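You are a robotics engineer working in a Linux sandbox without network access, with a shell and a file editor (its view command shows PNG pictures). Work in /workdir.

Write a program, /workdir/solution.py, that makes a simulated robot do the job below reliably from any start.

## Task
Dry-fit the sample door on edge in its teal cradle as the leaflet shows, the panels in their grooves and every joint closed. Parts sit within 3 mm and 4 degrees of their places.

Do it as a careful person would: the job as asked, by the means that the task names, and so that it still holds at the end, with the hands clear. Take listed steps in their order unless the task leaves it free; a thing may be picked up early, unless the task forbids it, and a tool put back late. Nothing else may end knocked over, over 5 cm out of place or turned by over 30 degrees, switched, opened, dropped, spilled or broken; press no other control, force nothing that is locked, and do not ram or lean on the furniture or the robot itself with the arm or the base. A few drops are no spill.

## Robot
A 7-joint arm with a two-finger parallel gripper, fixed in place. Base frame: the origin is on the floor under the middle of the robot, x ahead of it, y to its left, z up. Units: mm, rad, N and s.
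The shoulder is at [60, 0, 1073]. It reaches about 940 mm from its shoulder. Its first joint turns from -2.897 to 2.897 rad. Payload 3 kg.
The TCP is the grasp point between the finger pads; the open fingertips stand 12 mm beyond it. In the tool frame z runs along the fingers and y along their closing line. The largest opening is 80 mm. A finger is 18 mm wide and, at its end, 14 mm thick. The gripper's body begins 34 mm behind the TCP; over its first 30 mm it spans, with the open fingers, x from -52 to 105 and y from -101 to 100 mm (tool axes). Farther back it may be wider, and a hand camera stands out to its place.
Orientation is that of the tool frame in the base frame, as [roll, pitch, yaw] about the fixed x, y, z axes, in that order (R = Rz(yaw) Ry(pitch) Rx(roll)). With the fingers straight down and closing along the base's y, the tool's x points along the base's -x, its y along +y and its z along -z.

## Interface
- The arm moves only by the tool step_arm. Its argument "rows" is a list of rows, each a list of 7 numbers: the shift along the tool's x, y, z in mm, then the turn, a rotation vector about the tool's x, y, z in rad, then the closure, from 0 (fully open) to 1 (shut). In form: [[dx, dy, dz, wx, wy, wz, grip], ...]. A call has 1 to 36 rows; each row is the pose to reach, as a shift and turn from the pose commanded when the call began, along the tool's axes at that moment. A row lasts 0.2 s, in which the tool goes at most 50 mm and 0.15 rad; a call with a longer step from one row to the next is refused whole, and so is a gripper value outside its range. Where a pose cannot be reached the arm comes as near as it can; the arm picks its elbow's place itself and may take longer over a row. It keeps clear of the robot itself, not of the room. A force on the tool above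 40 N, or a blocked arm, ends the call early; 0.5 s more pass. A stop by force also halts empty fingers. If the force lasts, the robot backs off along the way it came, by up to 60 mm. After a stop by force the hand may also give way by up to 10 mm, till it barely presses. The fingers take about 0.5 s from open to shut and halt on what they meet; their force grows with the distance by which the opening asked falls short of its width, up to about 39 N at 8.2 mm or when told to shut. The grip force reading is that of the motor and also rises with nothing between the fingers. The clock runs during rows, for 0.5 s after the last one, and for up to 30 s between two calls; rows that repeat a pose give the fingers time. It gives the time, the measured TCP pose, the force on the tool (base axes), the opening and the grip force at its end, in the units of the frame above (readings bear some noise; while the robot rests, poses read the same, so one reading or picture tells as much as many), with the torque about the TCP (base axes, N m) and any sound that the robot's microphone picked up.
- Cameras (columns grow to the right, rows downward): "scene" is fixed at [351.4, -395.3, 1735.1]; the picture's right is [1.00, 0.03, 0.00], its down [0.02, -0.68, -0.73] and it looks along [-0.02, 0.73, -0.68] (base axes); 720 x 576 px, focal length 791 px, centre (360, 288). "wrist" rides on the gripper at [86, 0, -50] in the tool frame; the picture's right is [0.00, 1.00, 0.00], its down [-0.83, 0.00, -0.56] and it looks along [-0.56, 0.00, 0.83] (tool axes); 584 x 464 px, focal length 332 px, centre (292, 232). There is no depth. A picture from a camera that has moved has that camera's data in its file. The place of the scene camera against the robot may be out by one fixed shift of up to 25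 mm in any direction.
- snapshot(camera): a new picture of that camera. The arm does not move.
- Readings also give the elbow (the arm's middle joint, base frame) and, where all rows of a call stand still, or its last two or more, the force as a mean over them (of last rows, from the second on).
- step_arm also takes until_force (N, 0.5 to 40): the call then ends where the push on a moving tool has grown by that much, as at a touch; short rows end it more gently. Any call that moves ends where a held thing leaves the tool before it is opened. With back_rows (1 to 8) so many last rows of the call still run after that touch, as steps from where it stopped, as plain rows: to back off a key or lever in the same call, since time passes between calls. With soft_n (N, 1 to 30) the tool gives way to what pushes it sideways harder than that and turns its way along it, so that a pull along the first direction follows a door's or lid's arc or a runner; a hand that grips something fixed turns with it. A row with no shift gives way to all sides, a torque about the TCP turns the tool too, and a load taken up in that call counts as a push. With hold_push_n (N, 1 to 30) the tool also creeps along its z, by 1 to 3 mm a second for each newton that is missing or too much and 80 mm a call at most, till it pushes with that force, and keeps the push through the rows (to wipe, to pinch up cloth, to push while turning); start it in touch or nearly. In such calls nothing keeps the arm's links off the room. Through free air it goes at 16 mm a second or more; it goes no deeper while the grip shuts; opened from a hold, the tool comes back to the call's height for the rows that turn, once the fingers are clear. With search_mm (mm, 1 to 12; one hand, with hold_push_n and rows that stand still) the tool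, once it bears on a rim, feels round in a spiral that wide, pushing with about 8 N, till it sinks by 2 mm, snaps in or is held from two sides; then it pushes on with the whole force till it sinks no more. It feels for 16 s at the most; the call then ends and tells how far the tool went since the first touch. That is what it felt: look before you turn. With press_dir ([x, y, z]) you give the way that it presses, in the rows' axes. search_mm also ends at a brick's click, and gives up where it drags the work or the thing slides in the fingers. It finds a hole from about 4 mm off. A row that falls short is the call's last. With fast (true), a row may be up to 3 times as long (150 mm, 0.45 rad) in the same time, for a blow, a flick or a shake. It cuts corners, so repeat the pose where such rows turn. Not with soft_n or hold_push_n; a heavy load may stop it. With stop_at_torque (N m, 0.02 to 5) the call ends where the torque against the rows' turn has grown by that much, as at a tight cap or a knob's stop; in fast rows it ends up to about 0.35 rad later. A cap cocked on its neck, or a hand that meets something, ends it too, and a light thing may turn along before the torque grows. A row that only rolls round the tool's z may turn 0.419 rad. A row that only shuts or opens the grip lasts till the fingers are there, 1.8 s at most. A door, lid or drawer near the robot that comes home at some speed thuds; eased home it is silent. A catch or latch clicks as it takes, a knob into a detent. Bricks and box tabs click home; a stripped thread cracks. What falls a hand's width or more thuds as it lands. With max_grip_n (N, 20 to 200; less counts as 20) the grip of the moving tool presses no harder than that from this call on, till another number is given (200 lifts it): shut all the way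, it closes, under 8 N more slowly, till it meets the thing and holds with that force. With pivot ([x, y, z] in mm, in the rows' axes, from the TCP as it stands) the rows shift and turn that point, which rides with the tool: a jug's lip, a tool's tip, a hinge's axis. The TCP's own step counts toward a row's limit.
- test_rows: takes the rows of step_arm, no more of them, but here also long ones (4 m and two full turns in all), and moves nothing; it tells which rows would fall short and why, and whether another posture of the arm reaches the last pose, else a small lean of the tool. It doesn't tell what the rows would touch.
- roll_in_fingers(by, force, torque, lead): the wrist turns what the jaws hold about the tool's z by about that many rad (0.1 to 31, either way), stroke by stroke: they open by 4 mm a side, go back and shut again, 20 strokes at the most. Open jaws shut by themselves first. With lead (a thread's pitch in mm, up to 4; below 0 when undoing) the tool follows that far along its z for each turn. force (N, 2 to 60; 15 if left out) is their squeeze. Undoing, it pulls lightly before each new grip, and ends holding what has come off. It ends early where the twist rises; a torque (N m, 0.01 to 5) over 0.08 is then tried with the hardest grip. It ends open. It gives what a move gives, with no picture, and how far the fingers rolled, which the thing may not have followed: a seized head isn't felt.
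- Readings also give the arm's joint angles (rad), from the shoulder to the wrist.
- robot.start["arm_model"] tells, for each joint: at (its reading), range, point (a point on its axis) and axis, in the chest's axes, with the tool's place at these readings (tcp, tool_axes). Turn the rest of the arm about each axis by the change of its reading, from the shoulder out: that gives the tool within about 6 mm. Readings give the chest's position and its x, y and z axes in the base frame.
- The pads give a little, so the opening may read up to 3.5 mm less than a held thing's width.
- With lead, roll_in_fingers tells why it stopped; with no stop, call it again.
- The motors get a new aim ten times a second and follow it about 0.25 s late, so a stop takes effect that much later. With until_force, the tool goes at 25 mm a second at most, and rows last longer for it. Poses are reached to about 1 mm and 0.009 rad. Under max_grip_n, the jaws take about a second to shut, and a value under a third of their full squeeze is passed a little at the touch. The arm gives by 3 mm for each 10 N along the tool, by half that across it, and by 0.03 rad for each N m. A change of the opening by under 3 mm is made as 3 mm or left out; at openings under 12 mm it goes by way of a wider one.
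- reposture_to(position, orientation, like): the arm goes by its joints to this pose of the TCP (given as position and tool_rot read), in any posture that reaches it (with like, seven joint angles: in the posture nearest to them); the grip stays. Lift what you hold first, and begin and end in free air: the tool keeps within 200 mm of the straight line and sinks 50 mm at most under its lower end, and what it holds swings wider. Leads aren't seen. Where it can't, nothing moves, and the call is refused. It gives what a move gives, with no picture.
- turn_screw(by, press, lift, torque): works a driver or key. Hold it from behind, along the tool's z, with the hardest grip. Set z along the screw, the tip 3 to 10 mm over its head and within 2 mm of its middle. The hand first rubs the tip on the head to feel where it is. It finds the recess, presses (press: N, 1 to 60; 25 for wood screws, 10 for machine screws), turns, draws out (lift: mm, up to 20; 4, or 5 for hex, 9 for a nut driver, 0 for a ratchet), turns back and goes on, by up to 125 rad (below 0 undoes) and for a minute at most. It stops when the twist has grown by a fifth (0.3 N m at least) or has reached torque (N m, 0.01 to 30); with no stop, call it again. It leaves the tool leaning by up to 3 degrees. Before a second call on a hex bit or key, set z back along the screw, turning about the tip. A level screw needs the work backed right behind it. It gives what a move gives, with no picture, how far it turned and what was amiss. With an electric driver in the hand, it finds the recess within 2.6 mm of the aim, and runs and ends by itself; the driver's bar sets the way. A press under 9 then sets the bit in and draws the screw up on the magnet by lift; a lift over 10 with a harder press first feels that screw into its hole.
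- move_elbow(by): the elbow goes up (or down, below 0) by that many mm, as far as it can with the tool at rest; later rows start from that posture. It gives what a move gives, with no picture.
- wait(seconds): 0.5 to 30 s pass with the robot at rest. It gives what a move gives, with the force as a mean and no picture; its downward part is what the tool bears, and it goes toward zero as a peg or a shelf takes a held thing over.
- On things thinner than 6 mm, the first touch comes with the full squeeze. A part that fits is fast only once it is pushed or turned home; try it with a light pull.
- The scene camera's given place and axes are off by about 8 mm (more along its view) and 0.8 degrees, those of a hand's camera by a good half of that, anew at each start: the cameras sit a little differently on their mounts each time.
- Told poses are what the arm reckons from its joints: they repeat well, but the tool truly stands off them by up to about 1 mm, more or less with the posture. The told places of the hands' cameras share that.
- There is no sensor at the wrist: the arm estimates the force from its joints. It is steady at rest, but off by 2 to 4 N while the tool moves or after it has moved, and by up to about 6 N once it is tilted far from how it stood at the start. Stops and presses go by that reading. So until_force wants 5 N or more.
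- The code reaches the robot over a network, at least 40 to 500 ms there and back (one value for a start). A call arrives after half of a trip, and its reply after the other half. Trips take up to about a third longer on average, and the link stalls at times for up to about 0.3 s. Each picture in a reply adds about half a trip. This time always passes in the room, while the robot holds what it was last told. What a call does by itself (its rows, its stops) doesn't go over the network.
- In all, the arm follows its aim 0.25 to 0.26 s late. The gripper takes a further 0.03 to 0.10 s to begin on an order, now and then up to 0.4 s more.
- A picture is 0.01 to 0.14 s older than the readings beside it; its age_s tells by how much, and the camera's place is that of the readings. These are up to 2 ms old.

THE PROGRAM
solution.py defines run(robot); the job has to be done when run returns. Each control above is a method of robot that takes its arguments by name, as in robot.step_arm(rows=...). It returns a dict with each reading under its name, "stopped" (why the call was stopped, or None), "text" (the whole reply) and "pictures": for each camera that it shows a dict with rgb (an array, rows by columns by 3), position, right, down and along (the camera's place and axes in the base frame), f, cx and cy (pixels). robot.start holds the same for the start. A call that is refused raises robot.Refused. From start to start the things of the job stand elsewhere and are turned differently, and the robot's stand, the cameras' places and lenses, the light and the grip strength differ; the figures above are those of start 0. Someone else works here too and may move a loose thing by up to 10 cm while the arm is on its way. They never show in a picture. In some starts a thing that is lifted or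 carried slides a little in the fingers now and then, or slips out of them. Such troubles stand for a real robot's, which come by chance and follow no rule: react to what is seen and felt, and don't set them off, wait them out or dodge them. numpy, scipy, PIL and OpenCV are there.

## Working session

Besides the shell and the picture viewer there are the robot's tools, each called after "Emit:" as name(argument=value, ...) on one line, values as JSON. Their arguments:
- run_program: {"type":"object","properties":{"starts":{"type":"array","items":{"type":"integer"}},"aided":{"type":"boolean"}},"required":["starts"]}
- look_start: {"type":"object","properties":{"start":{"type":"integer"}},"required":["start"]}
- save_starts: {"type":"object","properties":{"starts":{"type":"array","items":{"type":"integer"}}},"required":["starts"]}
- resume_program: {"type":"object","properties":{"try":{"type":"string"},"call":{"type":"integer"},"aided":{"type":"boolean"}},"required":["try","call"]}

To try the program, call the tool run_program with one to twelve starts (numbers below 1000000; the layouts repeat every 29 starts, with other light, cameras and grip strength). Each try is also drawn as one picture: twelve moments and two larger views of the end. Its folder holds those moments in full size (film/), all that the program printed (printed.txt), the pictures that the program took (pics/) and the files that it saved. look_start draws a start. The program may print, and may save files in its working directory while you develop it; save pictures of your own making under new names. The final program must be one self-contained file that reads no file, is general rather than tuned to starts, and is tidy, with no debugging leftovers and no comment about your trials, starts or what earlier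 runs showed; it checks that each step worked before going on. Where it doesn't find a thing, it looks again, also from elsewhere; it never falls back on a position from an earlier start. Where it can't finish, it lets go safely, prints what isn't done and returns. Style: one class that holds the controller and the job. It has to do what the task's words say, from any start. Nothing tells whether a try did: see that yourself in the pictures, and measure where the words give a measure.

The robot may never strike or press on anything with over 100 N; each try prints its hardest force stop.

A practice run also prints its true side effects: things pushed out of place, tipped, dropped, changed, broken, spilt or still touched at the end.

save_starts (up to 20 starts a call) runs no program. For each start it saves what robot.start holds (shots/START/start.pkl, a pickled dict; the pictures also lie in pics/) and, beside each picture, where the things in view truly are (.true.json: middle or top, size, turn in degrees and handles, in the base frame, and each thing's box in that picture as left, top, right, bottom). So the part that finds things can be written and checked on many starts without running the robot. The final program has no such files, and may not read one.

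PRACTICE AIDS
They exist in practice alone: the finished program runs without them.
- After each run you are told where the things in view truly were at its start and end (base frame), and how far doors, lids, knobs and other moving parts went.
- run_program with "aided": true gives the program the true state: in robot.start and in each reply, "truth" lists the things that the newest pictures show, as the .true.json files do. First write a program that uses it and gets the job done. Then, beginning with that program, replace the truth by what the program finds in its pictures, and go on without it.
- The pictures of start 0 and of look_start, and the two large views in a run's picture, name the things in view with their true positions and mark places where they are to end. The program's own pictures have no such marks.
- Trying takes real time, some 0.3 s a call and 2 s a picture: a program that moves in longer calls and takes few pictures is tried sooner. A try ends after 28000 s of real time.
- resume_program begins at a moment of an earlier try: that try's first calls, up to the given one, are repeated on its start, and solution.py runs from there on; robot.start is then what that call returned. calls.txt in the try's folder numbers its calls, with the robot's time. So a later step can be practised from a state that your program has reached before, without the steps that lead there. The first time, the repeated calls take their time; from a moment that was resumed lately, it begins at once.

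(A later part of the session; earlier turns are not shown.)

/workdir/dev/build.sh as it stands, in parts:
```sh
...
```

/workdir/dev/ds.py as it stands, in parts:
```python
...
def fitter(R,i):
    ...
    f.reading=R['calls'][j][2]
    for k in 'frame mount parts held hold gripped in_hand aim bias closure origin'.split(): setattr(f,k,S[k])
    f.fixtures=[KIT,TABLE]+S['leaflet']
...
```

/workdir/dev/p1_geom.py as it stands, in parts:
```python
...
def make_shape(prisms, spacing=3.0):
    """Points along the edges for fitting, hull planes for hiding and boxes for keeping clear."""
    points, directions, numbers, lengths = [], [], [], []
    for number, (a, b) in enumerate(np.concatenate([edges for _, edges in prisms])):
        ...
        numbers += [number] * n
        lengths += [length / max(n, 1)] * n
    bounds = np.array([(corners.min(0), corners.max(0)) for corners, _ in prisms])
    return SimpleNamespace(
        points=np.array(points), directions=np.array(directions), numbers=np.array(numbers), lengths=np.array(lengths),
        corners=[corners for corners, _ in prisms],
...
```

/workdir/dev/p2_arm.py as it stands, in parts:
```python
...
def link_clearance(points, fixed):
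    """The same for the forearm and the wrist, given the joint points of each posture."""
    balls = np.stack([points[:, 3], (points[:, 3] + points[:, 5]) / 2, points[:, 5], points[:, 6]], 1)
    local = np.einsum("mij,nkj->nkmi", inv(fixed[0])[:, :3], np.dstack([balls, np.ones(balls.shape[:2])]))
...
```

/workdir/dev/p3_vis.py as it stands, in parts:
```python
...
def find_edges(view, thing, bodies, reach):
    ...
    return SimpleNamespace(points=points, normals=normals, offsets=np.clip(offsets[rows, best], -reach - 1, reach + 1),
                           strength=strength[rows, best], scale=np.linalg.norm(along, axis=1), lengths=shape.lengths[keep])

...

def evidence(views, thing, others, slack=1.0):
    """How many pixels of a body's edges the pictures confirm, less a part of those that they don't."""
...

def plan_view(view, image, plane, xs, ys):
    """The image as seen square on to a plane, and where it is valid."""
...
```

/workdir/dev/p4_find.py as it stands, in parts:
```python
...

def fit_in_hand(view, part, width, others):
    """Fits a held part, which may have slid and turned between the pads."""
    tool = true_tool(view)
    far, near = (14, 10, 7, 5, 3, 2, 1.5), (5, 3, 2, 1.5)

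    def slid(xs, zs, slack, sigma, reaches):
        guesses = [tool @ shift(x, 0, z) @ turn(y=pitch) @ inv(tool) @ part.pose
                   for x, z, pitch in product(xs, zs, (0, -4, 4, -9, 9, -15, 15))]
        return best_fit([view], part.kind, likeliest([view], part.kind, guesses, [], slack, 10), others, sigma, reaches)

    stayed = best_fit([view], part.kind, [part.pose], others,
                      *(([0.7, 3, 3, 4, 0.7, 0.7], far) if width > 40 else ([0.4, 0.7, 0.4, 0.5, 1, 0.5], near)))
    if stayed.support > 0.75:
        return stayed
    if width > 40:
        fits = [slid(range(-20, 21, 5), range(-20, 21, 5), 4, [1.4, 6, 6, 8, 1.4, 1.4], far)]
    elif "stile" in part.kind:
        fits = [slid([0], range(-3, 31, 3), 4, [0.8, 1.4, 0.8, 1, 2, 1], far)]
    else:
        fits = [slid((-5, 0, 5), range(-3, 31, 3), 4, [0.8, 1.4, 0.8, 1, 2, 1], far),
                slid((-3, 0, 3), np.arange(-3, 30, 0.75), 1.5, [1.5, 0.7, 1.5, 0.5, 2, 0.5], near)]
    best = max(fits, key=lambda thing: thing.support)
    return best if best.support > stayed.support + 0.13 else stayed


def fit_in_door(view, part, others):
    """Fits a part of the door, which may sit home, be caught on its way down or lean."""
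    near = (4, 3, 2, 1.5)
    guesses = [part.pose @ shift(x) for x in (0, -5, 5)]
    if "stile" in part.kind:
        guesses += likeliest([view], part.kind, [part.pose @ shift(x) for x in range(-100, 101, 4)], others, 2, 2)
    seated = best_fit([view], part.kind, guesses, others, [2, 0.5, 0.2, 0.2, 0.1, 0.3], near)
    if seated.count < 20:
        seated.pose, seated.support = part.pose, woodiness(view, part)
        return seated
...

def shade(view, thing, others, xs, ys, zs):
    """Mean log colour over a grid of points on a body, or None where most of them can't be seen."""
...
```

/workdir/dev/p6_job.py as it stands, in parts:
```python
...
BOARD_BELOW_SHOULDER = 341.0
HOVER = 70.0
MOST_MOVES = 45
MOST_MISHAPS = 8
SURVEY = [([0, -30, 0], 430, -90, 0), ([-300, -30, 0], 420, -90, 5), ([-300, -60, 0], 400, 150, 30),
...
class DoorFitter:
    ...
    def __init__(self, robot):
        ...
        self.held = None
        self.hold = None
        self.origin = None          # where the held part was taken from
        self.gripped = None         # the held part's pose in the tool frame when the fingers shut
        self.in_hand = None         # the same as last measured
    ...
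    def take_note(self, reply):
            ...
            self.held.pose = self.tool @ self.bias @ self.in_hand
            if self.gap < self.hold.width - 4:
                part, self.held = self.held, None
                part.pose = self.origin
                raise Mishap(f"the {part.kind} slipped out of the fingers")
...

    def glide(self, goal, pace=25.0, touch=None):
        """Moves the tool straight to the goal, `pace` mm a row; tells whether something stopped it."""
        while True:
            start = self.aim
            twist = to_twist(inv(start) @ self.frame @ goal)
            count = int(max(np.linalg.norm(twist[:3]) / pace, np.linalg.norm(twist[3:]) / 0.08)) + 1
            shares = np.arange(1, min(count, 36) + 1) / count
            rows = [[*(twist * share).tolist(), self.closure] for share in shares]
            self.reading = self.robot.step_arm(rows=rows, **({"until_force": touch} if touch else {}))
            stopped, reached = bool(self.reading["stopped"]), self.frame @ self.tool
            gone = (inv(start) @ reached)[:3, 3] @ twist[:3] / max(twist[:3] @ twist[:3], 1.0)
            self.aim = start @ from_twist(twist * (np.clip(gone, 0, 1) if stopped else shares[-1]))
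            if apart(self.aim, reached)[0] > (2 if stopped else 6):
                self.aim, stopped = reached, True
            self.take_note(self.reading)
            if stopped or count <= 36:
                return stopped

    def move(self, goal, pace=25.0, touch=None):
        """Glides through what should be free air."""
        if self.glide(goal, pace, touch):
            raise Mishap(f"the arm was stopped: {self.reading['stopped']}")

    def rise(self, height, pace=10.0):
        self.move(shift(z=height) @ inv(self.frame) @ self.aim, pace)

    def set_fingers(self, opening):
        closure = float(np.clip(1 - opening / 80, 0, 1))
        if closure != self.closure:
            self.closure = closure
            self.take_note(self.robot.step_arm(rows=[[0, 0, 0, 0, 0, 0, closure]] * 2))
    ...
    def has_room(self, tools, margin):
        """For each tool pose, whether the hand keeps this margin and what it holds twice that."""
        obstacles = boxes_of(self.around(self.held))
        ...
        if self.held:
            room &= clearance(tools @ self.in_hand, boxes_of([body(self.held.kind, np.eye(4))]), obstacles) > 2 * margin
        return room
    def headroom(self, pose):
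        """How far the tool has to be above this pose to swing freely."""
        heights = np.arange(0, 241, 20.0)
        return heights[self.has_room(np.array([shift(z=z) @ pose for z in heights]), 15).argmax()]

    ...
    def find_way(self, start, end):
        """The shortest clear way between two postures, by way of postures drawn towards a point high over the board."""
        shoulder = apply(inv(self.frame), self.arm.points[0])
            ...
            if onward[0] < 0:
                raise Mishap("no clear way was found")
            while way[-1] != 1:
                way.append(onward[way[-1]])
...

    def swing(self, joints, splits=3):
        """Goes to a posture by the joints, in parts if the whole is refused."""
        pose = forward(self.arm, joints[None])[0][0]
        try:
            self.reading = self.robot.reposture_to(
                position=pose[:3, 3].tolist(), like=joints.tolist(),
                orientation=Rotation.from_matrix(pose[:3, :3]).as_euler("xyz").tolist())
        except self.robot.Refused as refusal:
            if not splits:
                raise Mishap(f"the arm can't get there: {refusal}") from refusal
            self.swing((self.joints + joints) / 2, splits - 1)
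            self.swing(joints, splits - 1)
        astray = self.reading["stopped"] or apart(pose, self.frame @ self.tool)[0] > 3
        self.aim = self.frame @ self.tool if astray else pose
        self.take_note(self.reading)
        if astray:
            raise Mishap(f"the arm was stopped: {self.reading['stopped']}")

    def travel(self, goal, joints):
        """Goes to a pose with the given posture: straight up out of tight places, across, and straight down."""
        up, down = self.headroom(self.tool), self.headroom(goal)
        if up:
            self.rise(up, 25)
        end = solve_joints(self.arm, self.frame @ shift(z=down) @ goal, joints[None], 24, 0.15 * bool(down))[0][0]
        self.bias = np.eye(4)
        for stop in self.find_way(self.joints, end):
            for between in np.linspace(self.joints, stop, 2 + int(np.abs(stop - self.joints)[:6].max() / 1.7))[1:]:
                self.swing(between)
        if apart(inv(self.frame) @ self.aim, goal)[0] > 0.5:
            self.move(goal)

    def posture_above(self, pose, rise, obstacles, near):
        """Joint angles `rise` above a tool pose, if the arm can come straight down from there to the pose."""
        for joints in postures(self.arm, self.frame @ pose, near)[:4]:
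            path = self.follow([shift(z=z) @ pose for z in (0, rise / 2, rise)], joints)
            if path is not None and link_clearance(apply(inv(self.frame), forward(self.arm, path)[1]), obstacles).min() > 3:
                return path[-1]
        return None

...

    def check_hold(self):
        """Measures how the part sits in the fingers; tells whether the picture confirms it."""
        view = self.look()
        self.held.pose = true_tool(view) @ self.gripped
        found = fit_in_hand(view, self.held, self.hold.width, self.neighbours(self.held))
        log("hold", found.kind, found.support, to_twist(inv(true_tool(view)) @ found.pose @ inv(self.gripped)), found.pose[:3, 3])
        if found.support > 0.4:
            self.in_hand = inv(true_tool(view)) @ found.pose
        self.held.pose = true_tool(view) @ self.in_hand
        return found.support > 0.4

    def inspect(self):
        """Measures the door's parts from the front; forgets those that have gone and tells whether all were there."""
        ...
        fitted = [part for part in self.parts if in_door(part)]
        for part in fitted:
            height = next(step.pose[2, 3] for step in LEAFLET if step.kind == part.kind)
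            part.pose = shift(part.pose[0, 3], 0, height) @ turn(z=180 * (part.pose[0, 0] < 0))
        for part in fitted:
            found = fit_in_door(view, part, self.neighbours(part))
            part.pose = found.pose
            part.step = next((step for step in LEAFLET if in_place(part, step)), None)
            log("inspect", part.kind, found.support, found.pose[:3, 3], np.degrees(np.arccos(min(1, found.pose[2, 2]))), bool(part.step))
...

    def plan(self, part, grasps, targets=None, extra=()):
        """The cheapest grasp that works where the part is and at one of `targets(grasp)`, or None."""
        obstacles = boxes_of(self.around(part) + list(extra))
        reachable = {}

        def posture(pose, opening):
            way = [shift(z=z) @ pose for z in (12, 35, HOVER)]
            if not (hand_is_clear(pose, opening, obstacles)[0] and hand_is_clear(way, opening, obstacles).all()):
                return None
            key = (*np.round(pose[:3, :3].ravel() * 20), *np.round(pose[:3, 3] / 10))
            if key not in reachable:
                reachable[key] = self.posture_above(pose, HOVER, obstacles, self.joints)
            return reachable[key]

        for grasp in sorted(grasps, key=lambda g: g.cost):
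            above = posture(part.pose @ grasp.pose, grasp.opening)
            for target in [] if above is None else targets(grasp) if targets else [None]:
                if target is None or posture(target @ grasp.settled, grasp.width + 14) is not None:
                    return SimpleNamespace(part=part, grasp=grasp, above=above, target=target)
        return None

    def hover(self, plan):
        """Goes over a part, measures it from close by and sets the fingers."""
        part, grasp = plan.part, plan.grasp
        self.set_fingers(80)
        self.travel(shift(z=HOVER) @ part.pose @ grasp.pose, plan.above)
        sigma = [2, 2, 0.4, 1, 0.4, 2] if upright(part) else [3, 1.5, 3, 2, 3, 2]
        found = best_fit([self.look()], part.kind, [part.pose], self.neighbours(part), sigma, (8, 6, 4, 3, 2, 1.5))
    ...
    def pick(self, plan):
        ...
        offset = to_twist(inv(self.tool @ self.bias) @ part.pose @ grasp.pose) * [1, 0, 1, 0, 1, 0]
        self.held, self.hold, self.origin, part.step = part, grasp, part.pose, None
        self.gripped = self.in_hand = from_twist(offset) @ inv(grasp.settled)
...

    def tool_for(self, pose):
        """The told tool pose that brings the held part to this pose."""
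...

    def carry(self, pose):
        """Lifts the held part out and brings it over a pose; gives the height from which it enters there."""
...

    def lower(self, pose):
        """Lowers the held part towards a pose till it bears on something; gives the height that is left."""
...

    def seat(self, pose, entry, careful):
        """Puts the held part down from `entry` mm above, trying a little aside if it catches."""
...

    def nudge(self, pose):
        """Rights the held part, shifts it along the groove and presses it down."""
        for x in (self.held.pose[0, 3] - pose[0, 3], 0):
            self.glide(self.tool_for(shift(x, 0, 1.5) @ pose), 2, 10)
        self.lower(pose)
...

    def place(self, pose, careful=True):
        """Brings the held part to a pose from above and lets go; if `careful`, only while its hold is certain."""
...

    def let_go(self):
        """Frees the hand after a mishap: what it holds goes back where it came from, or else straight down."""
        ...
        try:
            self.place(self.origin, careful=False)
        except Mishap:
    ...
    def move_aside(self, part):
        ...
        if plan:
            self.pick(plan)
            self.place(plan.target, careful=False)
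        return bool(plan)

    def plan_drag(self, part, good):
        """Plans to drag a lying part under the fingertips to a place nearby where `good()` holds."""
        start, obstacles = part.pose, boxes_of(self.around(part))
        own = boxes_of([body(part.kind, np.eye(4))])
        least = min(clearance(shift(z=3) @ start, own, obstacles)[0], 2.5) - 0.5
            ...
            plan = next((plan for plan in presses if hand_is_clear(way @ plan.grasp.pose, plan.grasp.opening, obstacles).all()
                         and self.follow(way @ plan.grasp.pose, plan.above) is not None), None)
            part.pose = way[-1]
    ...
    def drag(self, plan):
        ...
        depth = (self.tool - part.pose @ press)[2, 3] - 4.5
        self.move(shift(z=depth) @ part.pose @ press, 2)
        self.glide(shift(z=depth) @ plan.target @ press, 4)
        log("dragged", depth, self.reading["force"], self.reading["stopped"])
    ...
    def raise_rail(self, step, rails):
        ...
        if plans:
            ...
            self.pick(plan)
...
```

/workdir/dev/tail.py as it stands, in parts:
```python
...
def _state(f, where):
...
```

```bash
cd /workdir/dev && python - <<'E'
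def rep(f,a,b):
    s=open(f).read(); assert s.count(a)==1,(f,a,s.count(a)); open(f,'w').write(s.replace(a,b))
def between(f,a,b,new):
    s=open(f).read(); i=s.index(a); j=s.index(b,i); open(f,'w').write(s[:i]+new+s[j:])
between('p4_find.py','def fit_in_hand','def shade','''def fit_in_hand(view, part, width, others):
    """Fits a held part. One that is held by its width settles a little, and may have slid across the pads."""
    if width < 40:
        return best_fit([view], part.kind, [part.pose], others, [0.4, 0.7, 0.4, 0.5, 1, 0.5], (5, 3, 2, 1.5))
    sigma, reaches = [0.7, 3, 3, 4, 0.7, 0.7], (14, 10, 7, 5, 3, 2, 1.5)
    stayed = best_fit([view], part.kind, [part.pose], others, sigma, reaches)
    if stayed.support > 0.55:
        return stayed
    guesses = [part.pose @ shift(0, y, z) for y, z in product(range(-16, 17, 4), range(-24, 25, 8))]
    slid = best_fit([view], part.kind, likeliest([view], part.kind, guesses, [], 4, 8), others, sigma, reaches)
    return slid if slid.support > stayed.support + 0.2 else stayed


def fit_in_door(view, part, others, sure):
    """Fits a part of the door; unless it sits home with a support of `sure`, it may be caught on its way down or lean."""
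    near = (4, 3, 2, 1.5)
    play, guesses = 2, [part.pose @ shift(x) for x in (0, -5, 5)]
    if part.kind == "bottom stile":
        play, guesses = 0.2, [shift(-part.pose[0, 3]) @ part.pose]
    if part.kind == "top stile":
        guesses = likeliest([view], "stile ends", [part.pose @ shift(x) for x in np.arange(-60, 61, 1.5)], others, 1, 1)
    seated = best_fit([view], part.kind, guesses, others, [play, 0.5, 0.2, 0.2, 0.1, 0.3], near)
    if seated.count < 20:
        seated.pose, seated.support = part.pose, woodiness(view, part)
        return seated
    if seated.support > sure:
        return seated
    caught = [seated.pose @ shift(z=z) @ turn(y=tilt) for z, tilt in ((9, 0), (4.5, 1.7), (4.5, -1.7), (9, 3.2), (9, -3.2))]
    leaning = [shift(z=STILE_TOP) @ turn(x=lean) @ shift(z=-STILE_TOP) @ part.pose for lean in (-8, -6, -3.5, 3.5, 6, 8)]
    astray = best_fit([view], part.kind, caught + leaning, others, [play, 1, 3, 1.5, 1.5, 0.5], near)
    return astray if astray.support > seated.support + 0.18 else seated


''')
f='p6_job.py'
between(f,'    def glide(','    def rise(','''    def glide(self, goal, pace=25.0, touch=None):
        """Moves the tool straight to the goal, `pace` mm a row; tells whether something stopped it."""
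        while True:
            start = self.aim
            twist = to_twist(inv(start) @ self.frame @ goal)
            count = int(max(np.linalg.norm(twist[:3]) / pace, np.linalg.norm(twist[3:]) / 0.08)) + 1
            shares = np.arange(1, min(count, 36) + 1) / count
            rows = [[*(twist * share).tolist(), self.closure] for share in shares]
            self.reading = self.robot.step_arm(rows=rows, **({"until_force": touch} if touch else {}))
            stopped, reached = bool(self.reading["stopped"]), self.frame @ self.tool
            gone = (inv(start) @ reached)[:3, 3] @ twist[:3] / max(twist[:3] @ twist[:3], 1.0)
            self.aim = start @ from_twist(twist * (np.clip(gone, 0, 1) if stopped else shares[-1]))
            if stopped and apart(self.aim, reached)[0] > 2:
                self.aim = reached
            self.take_note(self.reading)
            if stopped or count <= 36:
                return stopped

    def move(self, goal, pace=25.0, touch=None):
        """Glides through what should be free air, and makes sure of getting there."""
        for _ in range(2):
            if self.glide(goal, pace, touch):
                raise Mishap(f"the arm was stopped: {self.reading['stopped']}")
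            if apart(self.tool, goal)[0] < 3:
                return
            log("short", to_twist(inv(goal) @ self.tool), self.reading["force"])
            self.aim = self.frame @ self.tool
        raise Mishap("the arm did not get where it was sent")

''')
rep(f,'''        self.move(shift(z=height) @ inv(self.frame) @ self.aim, pace)''','''        self.move(shift(z=height) @ inv(self.frame) @ self.aim, pace)''')
rep(f,'''keeps this margin and what it holds twice that."""''','''keeps this margin, and what it holds enough more to slide in the fingers."""''')
rep(f,'''obstacles) > 2 * margin''','''obstacles) > margin + 20''')
rep(f,'''        heights = np.arange(0, 241, 20.0)
''','''        heights = max(0.0, SWING_HEIGHT - pose[2, 3]) + np.arange(0, 241, 20.0)
''')
rep(f,'HOVER = 70.0\n','HOVER = 70.0\nSWING_HEIGHT = 130.0\n')
between(f,'    def swing(','    def travel(','''    def swing(self, joints, splits=3):
        """Goes to a posture by the joints; if that is refused, in parts, and the shortest of those straight."""
        pose = forward(self.arm, joints[None])[0][0]
        try:
            self.reading = self.robot.reposture_to(
                position=pose[:3, 3].tolist(), like=joints.tolist(),
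                orientation=Rotation.from_matrix(pose[:3, :3]).as_euler("xyz").tolist())
        except self.robot.Refused:
            if splits:
                self.swing((self.joints + joints) / 2, splits - 1)
                self.swing(joints, splits - 1)
            else:
                self.move(inv(self.frame) @ pose)
            return
        astray = self.reading["stopped"] or apart(pose, self.frame @ self.tool)[0] > 3
        self.aim = self.frame @ self.tool if astray else pose
        self.take_note(self.reading)
        if self.reading["stopped"]:
            raise Mishap(f"the arm was stopped: {self.reading['stopped']}")

''')
between(f,'    def check_hold(','    def inspect(','''    def check_hold(self):
        """Measures how the part sits in the fingers."""
        view = self.look()
        self.held.pose = true_tool(view) @ self.gripped
        found = fit_in_hand(view, self.held, self.hold.width, self.neighbours(self.held))
        log("hold", found.kind, found.support, to_twist(inv(true_tool(view)) @ found.pose @ inv(self.gripped)), found.pose[:3, 3])
        if found.support > 0.4:
            self.in_hand = inv(true_tool(view)) @ found.pose
        self.held.pose = true_tool(view) @ self.in_hand

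''')
rep(f,'''        for part in fitted:
            found = fit_in_door(view, part, self.neighbours(part))
''','''        for part in sorted(fitted, key=lambda part: -part.pose[2, 3]):
            closed = any(other.step is LEAFLET[-1] and other is not part for other in fitted)
            found = fit_in_door(view, part, self.neighbours(part), 0.35 if closed else 0.55)
''')
between(f,'    def plan(','    def hover(','''    def plan(self, part, grasps, targets=None, extra=()):
        """The cheapest grasp that works where the part is and at one of `targets(grasp)`, or None."""
        others = self.around(part) + list(extra)
        obstacles = boxes_of(others)
        reachable, lifts = {}, {}

        def posture(place, hold, opening):
            pose = place @ hold
            way = [shift(z=z) @ pose for z in (12, 35, HOVER)]
            if not (hand_is_clear(pose, opening, obstacles)[0] and hand_is_clear(way, opening, obstacles).all()):
                return None
            if place.tobytes() not in lifts:
                lifts[place.tobytes()] = max(HOVER, lift_to_clear(part.kind, place, others) + 35)
            key = (*np.round(pose[:3, :3].ravel() * 20), *np.round(pose[:3, 3] / 10))
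            if key not in reachable:
                reachable[key] = self.posture_above(pose, lifts[place.tobytes()], obstacles, self.joints)
            return reachable[key]

        for grasp in sorted(grasps, key=lambda g: g.cost):
            start = posture(part.pose, grasp.pose, grasp.opening)
            for target in [] if start is None else targets(grasp) if targets else [None]:
                end = start if target is None else posture(target, grasp.settled, grasp.width + 14)
                if end is not None:
                    return SimpleNamespace(part=part, grasp=grasp, origin=part.pose, start=start, target=target, end=end)
        return None

''')
rep(f,'grasp.pose, plan.above)\n        sigma','grasp.pose, plan.start)\n        sigma')
rep(f,'self.follow(way @ plan.grasp.pose, plan.above)','self.follow(way @ plan.grasp.pose, plan.start)')
rep(f,'''        part.pose = found.pose
        self.set_fingers(grasp.opening)''','''        part.pose = plan.origin = found.pose
        self.set_fingers(grasp.opening)''')
between(f,'        self.held, self.hold, self.origin, part.step','    def tool_for','''        self.held, self.errand, part.step = part, plan, None
        self.gripped = self.in_hand = from_twist(offset) @ inv(grasp.settled)

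''')
between(f,'    def carry(','    def lower(','''    def carry(self, pose, joints):
        """Lifts the held part out and brings it over a pose; gives the height from which it enters there."""
        others = self.around(self.held)
        self.rise(lift_to_clear(self.held.kind, self.held.pose, others) + 35, 8)
        entry = lift_to_clear(self.held.kind, pose, others)
        self.travel(shift(z=entry + 35) @ pose @ inv(self.in_hand), joints)
        self.check_hold()
        return entry

''')
between(f,'    def seat(','    def nudge(','''    def seat(self, pose, entry):
        """Puts the held part down from `entry` mm above, trying a little aside if it stops short.

        A part that stops short all the same, by more than a tenon's length, has slid in the fingers.
        """
        self.glide(self.tool_for(shift(z=entry + 3) @ pose), 8, 12)
        self.check_hold()
        for aside in ((0, 0), (0, 1.5), (0, -1.5), (2, 0), (-2, 0), (0, 3), (0, -3), (0, 0)):
            self.glide(self.tool_for(shift(*aside, self.held.pose[2, 3] - pose[2, 3]) @ pose), 4, 12)
            left = self.lower(shift(*aside) @ pose)
            if left < 3.5:
                return
            self.rise(12, 5)
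        if not 11 < left < 33:
            raise Mishap(f"the {self.held.kind} would not go in")
        self.lower(pose)
        self.held.pose = pose

''')
rep(f,'''    def nudge(self, pose):
        """Rights the held part, shifts it along the groove and presses it down."""
''','''    def nudge(self, pose):
        """Rights the held part, shifts it along the groove and presses it down."""
        self.check_hold()
''')
between(f,'    def place(','    def let_go(','''    def place(self, pose, joints):
        """Brings the held part to a pose from above and lets go."""
        self.seat(pose, self.carry(pose, joints))
        self.release()

    def transfer(self, plan):
        self.pick(plan)
        self.place(plan.target, plan.end)

''')
rep(f,'self.place(self.origin, careful=False)','self.place(self.errand.origin, self.errand.start)')
rep(f,'''            self.pick(plan)
            self.place(plan.target, careful=False)
''','''            self.transfer(plan)
''')
rep(f,'''            plan = min(plans, key=lambda plan: plan.grasp.cost)
            self.pick(plan)
            self.place(plan.target)
''','''            self.transfer(min(plans, key=lambda plan: plan.grasp.cost))
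''')
rep(f,'''            return
        self.pick(plan)
        if part.nudged:
            self.nudge(plan.target)
            self.release()
        else:
            self.place(plan.target)
''','''        elif part.nudged:
            self.pick(plan)
            self.nudge(plan.target)
            self.release()
        else:
            self.transfer(plan)
''')
rep(f,'''        self.hold = None
        self.origin = None          # where the held part was taken from
''','''        self.errand = None          # the plan by which the held part was taken
''')
rep(f,'part.pose = self.origin','part.pose = self.errand.origin')
s=open(f).read().replace('self.hold.width','self.errand.grasp.width'); open(f,'w').write(s)
rep(f,'''        self.move(shift(z=depth) @ part.pose @ press, 2)
''','''        self.glide(shift(z=depth) @ part.pose @ press, 2)
''')
rep('p2_arm.py',', points[:, 5], points[:, 6]], 1)',', points[:, 5]], 1)')
rep('tail.py','hold=f.hold,','errand=f.errand,'); rep('tail.py',', origin=f.origin))','))')
rep('ds.py',"for k in 'frame mount parts held hold gripped in_hand aim bias closure origin'.split(): setattr(f,k,S[k])","for k in 'frame mount parts held errand gripped in_hand aim bias closure'.split(): setattr(f,k,S.get(k))")
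rep('kinsim.py','plan.above','plan.start')
between('p3_vis.py','def evidence(','def plan_view(','')
rep('p3_vis.py',', lengths=shape.lengths[keep])',')')
s=open('p1_geom.py').read()
s=s.replace('numbers, lengths = [], [], [], []','numbers = [], [], []').replace('        lengths += [length / max(n, 1)] * n\n','').replace(' lengths=np.array(lengths),','')
open('p1_geom.py','w').write(s)
E
./build.sh; (python kinsim.py $(seq 0 2 28) > k1.txt &  python kinsim.py $(seq 1 2 28) > k2.txt; wait); sort -n k1.txt k2.txt | cut -c1-200
```

```text
1478 lines
0 11 40 bot0.0 top0.0 end0.8 pan0.0 mid0.0 mid0.0 end2.7 pan0.0 top0.0 
1 14 47 bot0.0 top0.0 end3.3 pan0.0 mid0.8 mid0.0 end2.3 end0.8 pan0.0 top0.0 
2 12 51 bot0.0 top0.0 end0.5 pan0.0 mid2.3 mid0.8 mid0.0 end1.8 pan0.0 top0.0 
3 23 54 bot0.0 top0.0 end3.8 end0.0 pan0.0 mid2.2 mid0.0 end1.5 end2.3 pan0.0 top0.8 
4 11 43 bot0.8 top0.0 end0.8 pan0.0 mid0.0 mid0.0 end3.7 pan0.0 top0.0 
5 23 57 bot0.0 top0.0 end1.8 pan0.0 mid3.3 mid0.8 mid0.0 end2.3 end0.8 pan0.0 top0.0 
6 43 48 bot0.0 top0.0 drag:end[18. 18.  0.]30 end4.0 end0.0 pan0.0 mid0.8 mid0.0 end1.3 pan0.0 top0.0 
7 51 51 bot0.8 top0.0 drag:end[90.  0.  0.]30 SHORT SHORT end1.5 end0.8 pan0.0 mid3.3 MISHAP:no clear way was found mid3.3 mid0.0 end0.8 pan0.0 top0.0 
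8 30 58 bot0.0 top2.1 end0.5 end2.3 pan0.0 mid0.8 mid0.0 end1.5 end2.3 pan0.0 top0.8 
9 31 47 bot0.0 top0.0 end0.5 end0.8 pan0.0 mid0.0 mid0.0 end0.8 pan0.0 top0.0 
10 11 48 bot0.0 top0.0 end3.5 end0.0 pan0.0 mid1.5 mid0.8 mid0.0 end4.7 pan0.0 top0.0 
11 12 45 bot0.4 top0.0 end0.8 pan0.0 mid1.3 mid0.0 end2.8 pan0.0 top0.0 
12 20 50 bot0.0 top0.0 mid1.5 end3.0 end0.0 pan0.0 mid0.8 mid0.0 end3.7 pan0.0 top0.0 
13 24 48 bot0.0 top0.0 end0.8 pan0.0 mid3.8 mid0.0 end3.7 end1.3 pan0.0 top0.0 
14 11 45 bot0.0 top0.0 end0.8 pan0.0 mid0.8 mid0.0 end4.8 end0.0 pan0.0 top0.8 
15 25 48 bot0.0 top0.0 drag:mid[25.  0.  0.]0 end3.2 pan0.0 mid1.3 mid0.8 mid0.0 end0.8 pan0.0 top0.0 
16 23 52 bot0.0 top2.1 end2.3 pan0.0 mid3.2 mid0.8 mid0.0 end2.8 pan0.0 top0.0 
17 11 47 bot0.0 top0.4 end3.0 end0.0 pan0.0 mid0.0 mid0.0 end7.7 end0.0 pan0.0 top0.0 
18 19 56 bot0.0 top0.4 end0.8 pan0.0 mid1.3 mid0.0 end2.3 end0.8 pan0.0 top0.0 
19 25 43 bot0.0 top0.0 end0.0 pan0.0 mid0.8 mid0.0 end5.3 end0.8 pan0.0 top0.0 
20 26 48 bot3.5 top0.8 end9.3 end3.8 end0.0 pan0.0 mid4.7 mid0.0 end0.8 pan0.0 top0.0 
21 12 44 bot0.0 top0.0 end2.8 pan0.0 mid0.8 mid0.0 end0.8 pan0.0 top0.0 
22 13 42 bot0.0 top0.0 end2.8 pan0.0 mid0.8 mid0.0 end0.8 pan0.0 top0.0 
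23 14 49 bot0.0 top0.0 end3.8 end0.0 pan0.0 mid1.0 mid0.0 end1.8 pan0.0 top0.0 
24 46 49 bot0.0 top0.0 mid0.0 end3.3 pan0.0 mid0.8 mid0.0 end4.3 end0.8 pan0.0 top0.0 
25 19 49 bot0.0 top0.0 end6.2 end0.0 pan0.0 mid0.8 mid0.0 end2.5 end2.3 pan0.0 top0.8 
26 38 50 bot0.0 top1.2 end1.8 end4.3 end0.0 pan0.0 mid0.0 mid0.0 end2.3 pan0.0 top0.8 
27 16 49 bot0.0 top2.1 end2.8 pan0.0 mid0.8 mid0.0 end3.2 end1.3 pan0.0 top0.0 
28 14 51 bot0.0 top2.1 end0.5 pan0.0 mid0.8 mid0.0 end1.5 end1.3 pan0.0 top0.0 
```

```bash
cd /workdir/dev && cat > t32.py <<'E'
from kinsim import *
import traceback
class S2(Sim):
    def glide(s,goal,pace=25,touch=None):
        n=len(OUT); q=s.q.copy(); T=s.tool; r=super().glide(goal,pace,touch)
        if len(OUT)>n: print('SHORT',[f.name for f in traceback.extract_stack()[2:-1]],T[:3,3],goal[:3,3],q,s.q)
        return r
    def find_way(s,a,b):
        try: return super().find_way(a,b)
        except Mishap:
            print('NOWAY',[f.name for f in traceback.extract_stack()[2:-1]],a,b)
            for q in (a,b):
                t,p,_=forward(s.arm,q[None]); t=inv(s.frame)@t
                print(t[0,:3,3],link_clearance(apply(inv(s.frame),p),boxes_of(s.around(s.held))),s.has_room(t,12),s.has_room(t,15))
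            raise
f=S2(int(sys.argv[1])); f.go_to_look(*SURVEY[-1]); f.work(); print(OUT); print(f.arm.low,f.arm.high, apply(inv(f.frame),f.arm.points[0]))
E
python t32.py 7
```

```text
SHORT ['advance', '<genexpr>', 'fetch', 'drag'] [-293.03  121.36   44.88] [-293.03  121.36   24.88] [ 0.6   1.4   0.16  0.65 -0.17  0.75 -3.17] [ 0.64  1.53  0.11  0.47 -0.1   0.8  -3.2 ]
SHORT ['advance', '<genexpr>', 'fetch', 'drag'] [-293.03  121.36   24.88] [-293.03  121.36   20.38] [ 0.64  1.53  0.11  0.47 -0.1   0.8  -3.2 ] [ 0.65  1.53  0.05  0.47 -0.02  0.79 -3.21]
NOWAY ['advance', 'raise_rail', 'transfer', 'place', 'carry', 'travel'] [ 1.05  1.08 -0.06  0.89 -0.29  1.67 -0.59] [ 1.09  0.28 -0.77  2.25 -2.48  0.26 -3.42]
[-302.9  -126.79  130.  ] [243.69] [ True] [ True]
[ 55.   -6.5 200. ] [194.35] [ True] [ True]
['pick:bot0.8', 'pick:top0.0', 'drag:end[90.  0.  0.]30', 'SHORT', 'SHORT', 'pick:end1.5', 'pick:end0.8', 'pick:pan0.0', 'pick:mid3.3', 'MISHAP:no clear way was found', 'pick:mid3.3', 'pick:mid0.0', 'pick:end0.8', 'pick:pan0.0', 'pick:top0.0', '']
[-2.86 -1.73 -2.86  0.1  -2.86 -0.58 -3.65] [2.86 1.73 2.86 3.04 2.86 3.12 2.08] [ 239.88 -550.1   341.  ]
```

```bash
cd /workdir/dev && cat > t33.py <<'E'
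from kinsim import *
class S2(Sim):
    def swings_clear(s,a,b):
        r=super().swings_clear(a,b); s.tried.append((a,b,r)); return r
    def find_way(s,a,b):
        s.tried=[]
        try: return super().find_way(a,b)
        except Mishap:
            print(len(s.tried),sum(t[2] for t in s.tried))
            for p,q,r in s.tried:
                if p is not None and (np.allclose(p,a) or np.allclose(q,b)):
                    T,P,_=forward(s.arm,np.linspace(p,q,12)); T=inv(s.frame)@T
                    print(np.allclose(p,a),np.allclose(q,b),r,T[0,:3,3].round(),T[-1,:3,3].round(),s.has_room(T,12).astype(int))
            raise SystemExit
f=S2(int(sys.argv[1])); f.go_to_look(*SURVEY[-1]); f.work()
E
python t33.py 7 | head -70
```

```text
207 115
True True False [-303. -127.  130.] [ 55.  -6. 200.] [1 0 0 1 1 1 1 1 1 1 1 1]
True False False [-303. -127.  130.] [-156.   90.  310.] [1 1 0 0 1 1 1 1 1 1 1 1]
True False False [-303. -127.  130.] [-67.  84. 300.] [1 1 0 1 1 1 1 1 1 1 1 1]
True False False [-303. -127.  130.] [-221.   18.  248.] [1 1 1 0 0 0 0 1 1 1 1 1]
True False False [-303. -127.  130.] [-147.   80.  336.] [1 1 0 0 1 1 1 1 1 1 1 1]
True False False [-303. -127.  130.] [-62.  75. 328.] [1 1 0 1 1 1 1 1 1 1 1 1]
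True False False [-303. -127.  130.] [-210.   12.  284.] [1 1 1 0 0 0 1 1 1 1 1 1]
True False False [-303. -127.  130.] [-134.   66.  378.] [1 1 0 1 1 1 1 1 1 1 1 1]
True False False [-303. -127.  130.] [-192.    2.  339.] [1 1 1 0 0 1 1 1 1 1 1 1]
True False False [-303. -127.  130.] [-54.  61. 372.] [1 1 0 1 1 1 1 1 1 1 1 1]
True False False [-303. -127.  130.] [-117.   49.  429.] [1 1 0 1 1 1 1 1 1 1 1 1]
True False True [-303. -127.  130.] [-290. -127.  173.] [1 1 1 1 1 1 1 1 1 1 1 1]
False True False [-290. -127.  173.] [ 55.  -6. 200.] [1 0 1 1 1 1 1 1 1 1 1 1]
True False True [-303. -127.  130.] [-171.  -10.  408.] [1 1 1 1 1 1 1 1 1 1 1 1]
False True False [-171.  -10.  408.] [ 55.  -6. 200.] [1 1 1 1 1 1 1 1 1 1 0 1]
True False True [-303. -127.  130.] [-97.  27. 491.] [1 1 1 1 1 1 1 1 1 1 1 1]
False True False [-97.  27. 491.] [ 55.  -6. 200.] [1 1 1 1 1 1 1 1 1 1 0 1]
True False True [-303. -127.  130.] [-276. -128.  220.] [1 1 1 1 1 1 1 1 1 1 1 1]
False True False [-276. -128.  220.] [ 55.  -6. 200.] [1 1 1 1 1 1 1 1 1 1 1 1]
True False True [-303. -127.  130.] [-144.  -25.  491.] [1 1 1 1 1 1 1 1 1 1 1 1]
False True False [-144.  -25.  491.] [ 55.  -6. 200.] [1 1 1 1 1 1 1 1 1 1 1 1]
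True False False [-303. -127.  130.] [-44.  44. 426.] [1 1 1 1 1 1 1 1 1 1 1 1]
True False True [-303. -127.  130.] [-254. -128.  292.] [1 1 1 1 1 1 1 1 1 1 1 1]
False True False [-254. -128.  292.] [ 55.  -6. 200.] [1 1 1 1 1 1 1 1 1 1 1 1]
True False False [-303. -127.  130.] [ 55. -11. 235.] [1 0 1 1 1 1 1 1 1 1 1 1]
True False True [-303. -127.  130.] [-227. -129.  383.] [1 1 1 1 1 1 1 1 1 1 1 1]
False True False [-227. -129.  383.] [ 55.  -6. 200.] [1 1 1 1 1 1 1 1 1 1 1 1]
True False True [-303. -127.  130.] [-33.  23. 491.] [1 1 1 1 1 1 1 1 1 1 1 1]
False True False [-33.  23. 491.] [ 55.  -6. 200.] [1 1 1 1 1 1 1 1 0 0 0 1]
True False True [-303. -127.  130.] [-194. -130.  491.] [1 1 1 1 1 1 1 1 1 1 1 1]
False True False [-194. -130.  491.] [ 55.  -6. 200.] [1 1 1 1 1 1 1 1 1 1 1 1]
True False False [-303. -127.  130.] [ 56. -24. 331.] [1 0 1 1 1 1 1 1 1 1 1 1]
True False False [-303. -127.  130.] [ 55. -16. 273.] [1 1 1 1 1 1 1 1 1 1 1 0]
True False False [-303. -127.  130.] [ 56. -34. 403.] [1 1 1 1 1 1 1 1 1 1 1 1]
True False True [-303. -127.  130.] [-290. -127.  173.] [1 1 1 1 1 1 1 1 1 1 1 1]
True False True [-303. -127.  130.] [-290. -127.  173.] [1 1 1 1 1 1 1 1 1 1 1 1]
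True False True [-303. -127.  130.] [-290. -127.  173.] [1 1 1 1 1 1 1 1 1 1 1 1]
True False True [-303. -127.  130.] [-290. -127.  173.] [1 1 1 1 1 1 1 1 1 1 1 1]
True False True [-303. -127.  130.] [-290. -127.  173.] [1 1 1 1 1 1 1 1 1 1 1 1]
True False True [-303. -127.  130.] [-290. -127.  173.] [1 1 1 1 1 1 1 1 1 1 1 1]
True False True [-303. -127.  130.] [-290. -127.  173.] [1 1 1 1 1 1 1 1 1 1 1 1]
True False True [-303. -127.  130.] [-171.  -10.  408.] [1 1 1 1 1 1 1 1 1 1 1 1]
False True False [-134.   66.  378.] [ 55.  -6. 200.] [1 1 1 1 1 1 1 1 1 1 0 1]
True False True [-303. -127.  130.] [-171.  -10.  408.] [1 1 1 1 1 1 1 1 1 1 1 1]
False True False [-62.  75. 328.] [ 55.  -6. 200.] [1 1 1 1 1 1 1 1 0 0 0 1]
True False True [-303. -127.  130.] [-171.  -10.  408.] [1 1 1 1 1 1 1 1 1 1 1 1]
False True False [-67.  84. 300.] [ 55.  -6. 200.] [1 1 1 1 1 1 1 1 1 0 0 1]
True False True [-303. -127.  130.] [-290. -127.  173.] [1 1 1 1 1 1 1 1 1 1 1 1]
False True False [-192.    2.  339.] [ 55.  -6. 200.] [1 1 1 1 1 1 1 1 1 1 0 1]
True False True [-303. -127.  130.] [-171.  -10.  408.] [1 1 1 1 1 1 1 1 1 1 1 1]
False True False [-117.   49.  429.] [ 55.  -6. 200.] [1 1 1 1 1 1 1 1 1 1 0 1]
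True False True [-303. -127.  130.] [-171.  -10.  408.] [1 1 1 1 1 1 1 1 1 1 1 1]
False True False [-147.   80.  336.] [ 55.  -6. 200.] [1 1 1 1 1 1 1 1 1 1 0 1]
True False True [-303. -127.  130.] [-171.  -10.  408.] [1 1 1 1 1 1 1 1 1 1 1 1]
False True False [-54.  61. 372.] [ 55.  -6. 200.] [1 1 1 1 1 1 1 1 0 0 0 1]
True False True [-303. -127.  130.] [-171.  -10.  408.] [1 1 1 1 1 1 1 1 1 1 1 1]
False True False [-156.   90.  310.] [ 55.  -6. 200.] [1 1 1 1 1 1 1 1 1 1 0 1]
True False True [-303. -127.  130.] [-276. -128.  220.] [1 1 1 1 1 1 1 1 1 1 1 1]
False True False [-210.   12.  284.] [ 55.  -6. 200.] [1 1 1 1 1 1 1 1 1 1 0 1]
True False True [-303. -127.  130.] [-276. -128.  220.] [1 1 1 1 1 1 1 1 1 1 1 1]
False True False [-221.   18.  248.] [ 55.  -6. 200.] [1 1 1 1 1 1 1 1 1 1 1 1]
True False True [-303. -127.  130.] [-97.  27. 491.] [1 1 1 1 1 1 1 1 1 1 1 1]
False True False [-44.  44. 426.] [ 55.  -6. 200.] [1 1 1 1 1 1 1 1 0 0 0 1]
True False True [-303. -127.  130.] [ 57. -46. 489.] [1 1 1 1 1 1 1 1 1 1 1 1]
False True False [ 57. -46. 489.] [ 55.  -6. 200.] [1 1 1 1 1 1 1 1 1 0 0 1]
True False True [-303. -127.  130.] [-290. -127.  173.] [1 1 1 1 1 1 1 1 1 1 1 1]
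True False True [-303. -127.  130.] [-171.  -10.  408.] [1 1 1 1 1 1 1 1 1 1 1 1]
True False True [-303. -127.  130.] [-97.  27. 491.] [1 1 1 1 1 1 1 1 1 1 1 1]
True False True [-303. -127.  130.] [-276. -128.  220.] [1 1 1 1 1 1 1 1 1 1 1 1]Exception ignored on flushing sys.stdout:
BrokenPipeError: [Errno 32] Broken pipe
```

```bash
cd /workdir/dev && cat > ed.py <<'E'
def rep(f,a,b):
    s=open(f).read(); assert s.count(a)==1,(f,a,s.count(a)); open(f,'w').write(s.replace(a,b))
def between(f,a,b,new):
    s=open(f).read(); i=s.index(a); j=s.index(b,i); open(f,'w').write(s[:i]+new+s[j:])
E
python - <<'E'
from ed import *
f='p6_job.py'
rep(f,'''                raise Mishap("no clear way was found")
''','''                return None
''')
rep(f,'''"""The shortest clear way between two postures, by way of postures drawn towards a point high over the board."""''','''"""The shortest clear way between two postures, if any, through postures drawn towards a point high over the board."""''')
between(f,'    def travel(','    def posture_above(','''    def travel(self, goal, joints):
        """Goes to a pose with the given posture: straight up out of tight places, across, and straight down."""
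        for extra in (0, 70, 140):
            up, down = self.headroom(self.tool) + extra / 3, self.headroom(goal) + extra
            if up > 1:
                self.rise(up, 25)
            end = solve_joints(self.arm, self.frame @ shift(z=down) @ goal, joints[None], 24, 0.15 * bool(down))[0][0]
            way = self.find_way(self.joints, end)
            if way is not None:
                break
        else:
            raise Mishap("no clear way was found")
        self.bias = np.eye(4)
        for stop in way:
            for between in np.linspace(self.joints, stop, 2 + int(np.abs(stop - self.joints)[:6].max() / 1.7))[1:]:
                self.swing(between)
        if apart(inv(self.frame) @ self.aim, goal)[0] > 0.5:
            self.move(goal)

''')
E
python t32.py 7 | tail -2; ./build.sh
```

```text
['pick:bot0.8', 'pick:top0.0', 'drag:end[90.  0.  0.]30', 'SHORT', 'SHORT', 'pick:end1.5', 'pick:end0.8', 'pick:pan0.0', 'pick:mid3.3', 'pick:mid0.0', 'pick:end0.8', 'pick:pan0.0', 'pick:top0.0', '']
[-2.86 -1.73 -2.86  0.1  -2.86 -0.58 -3.65] [2.86 1.73 2.86 3.04 2.86 3.12 2.08] [ 239.88 -550.1   341.  ]
1484 lines
```

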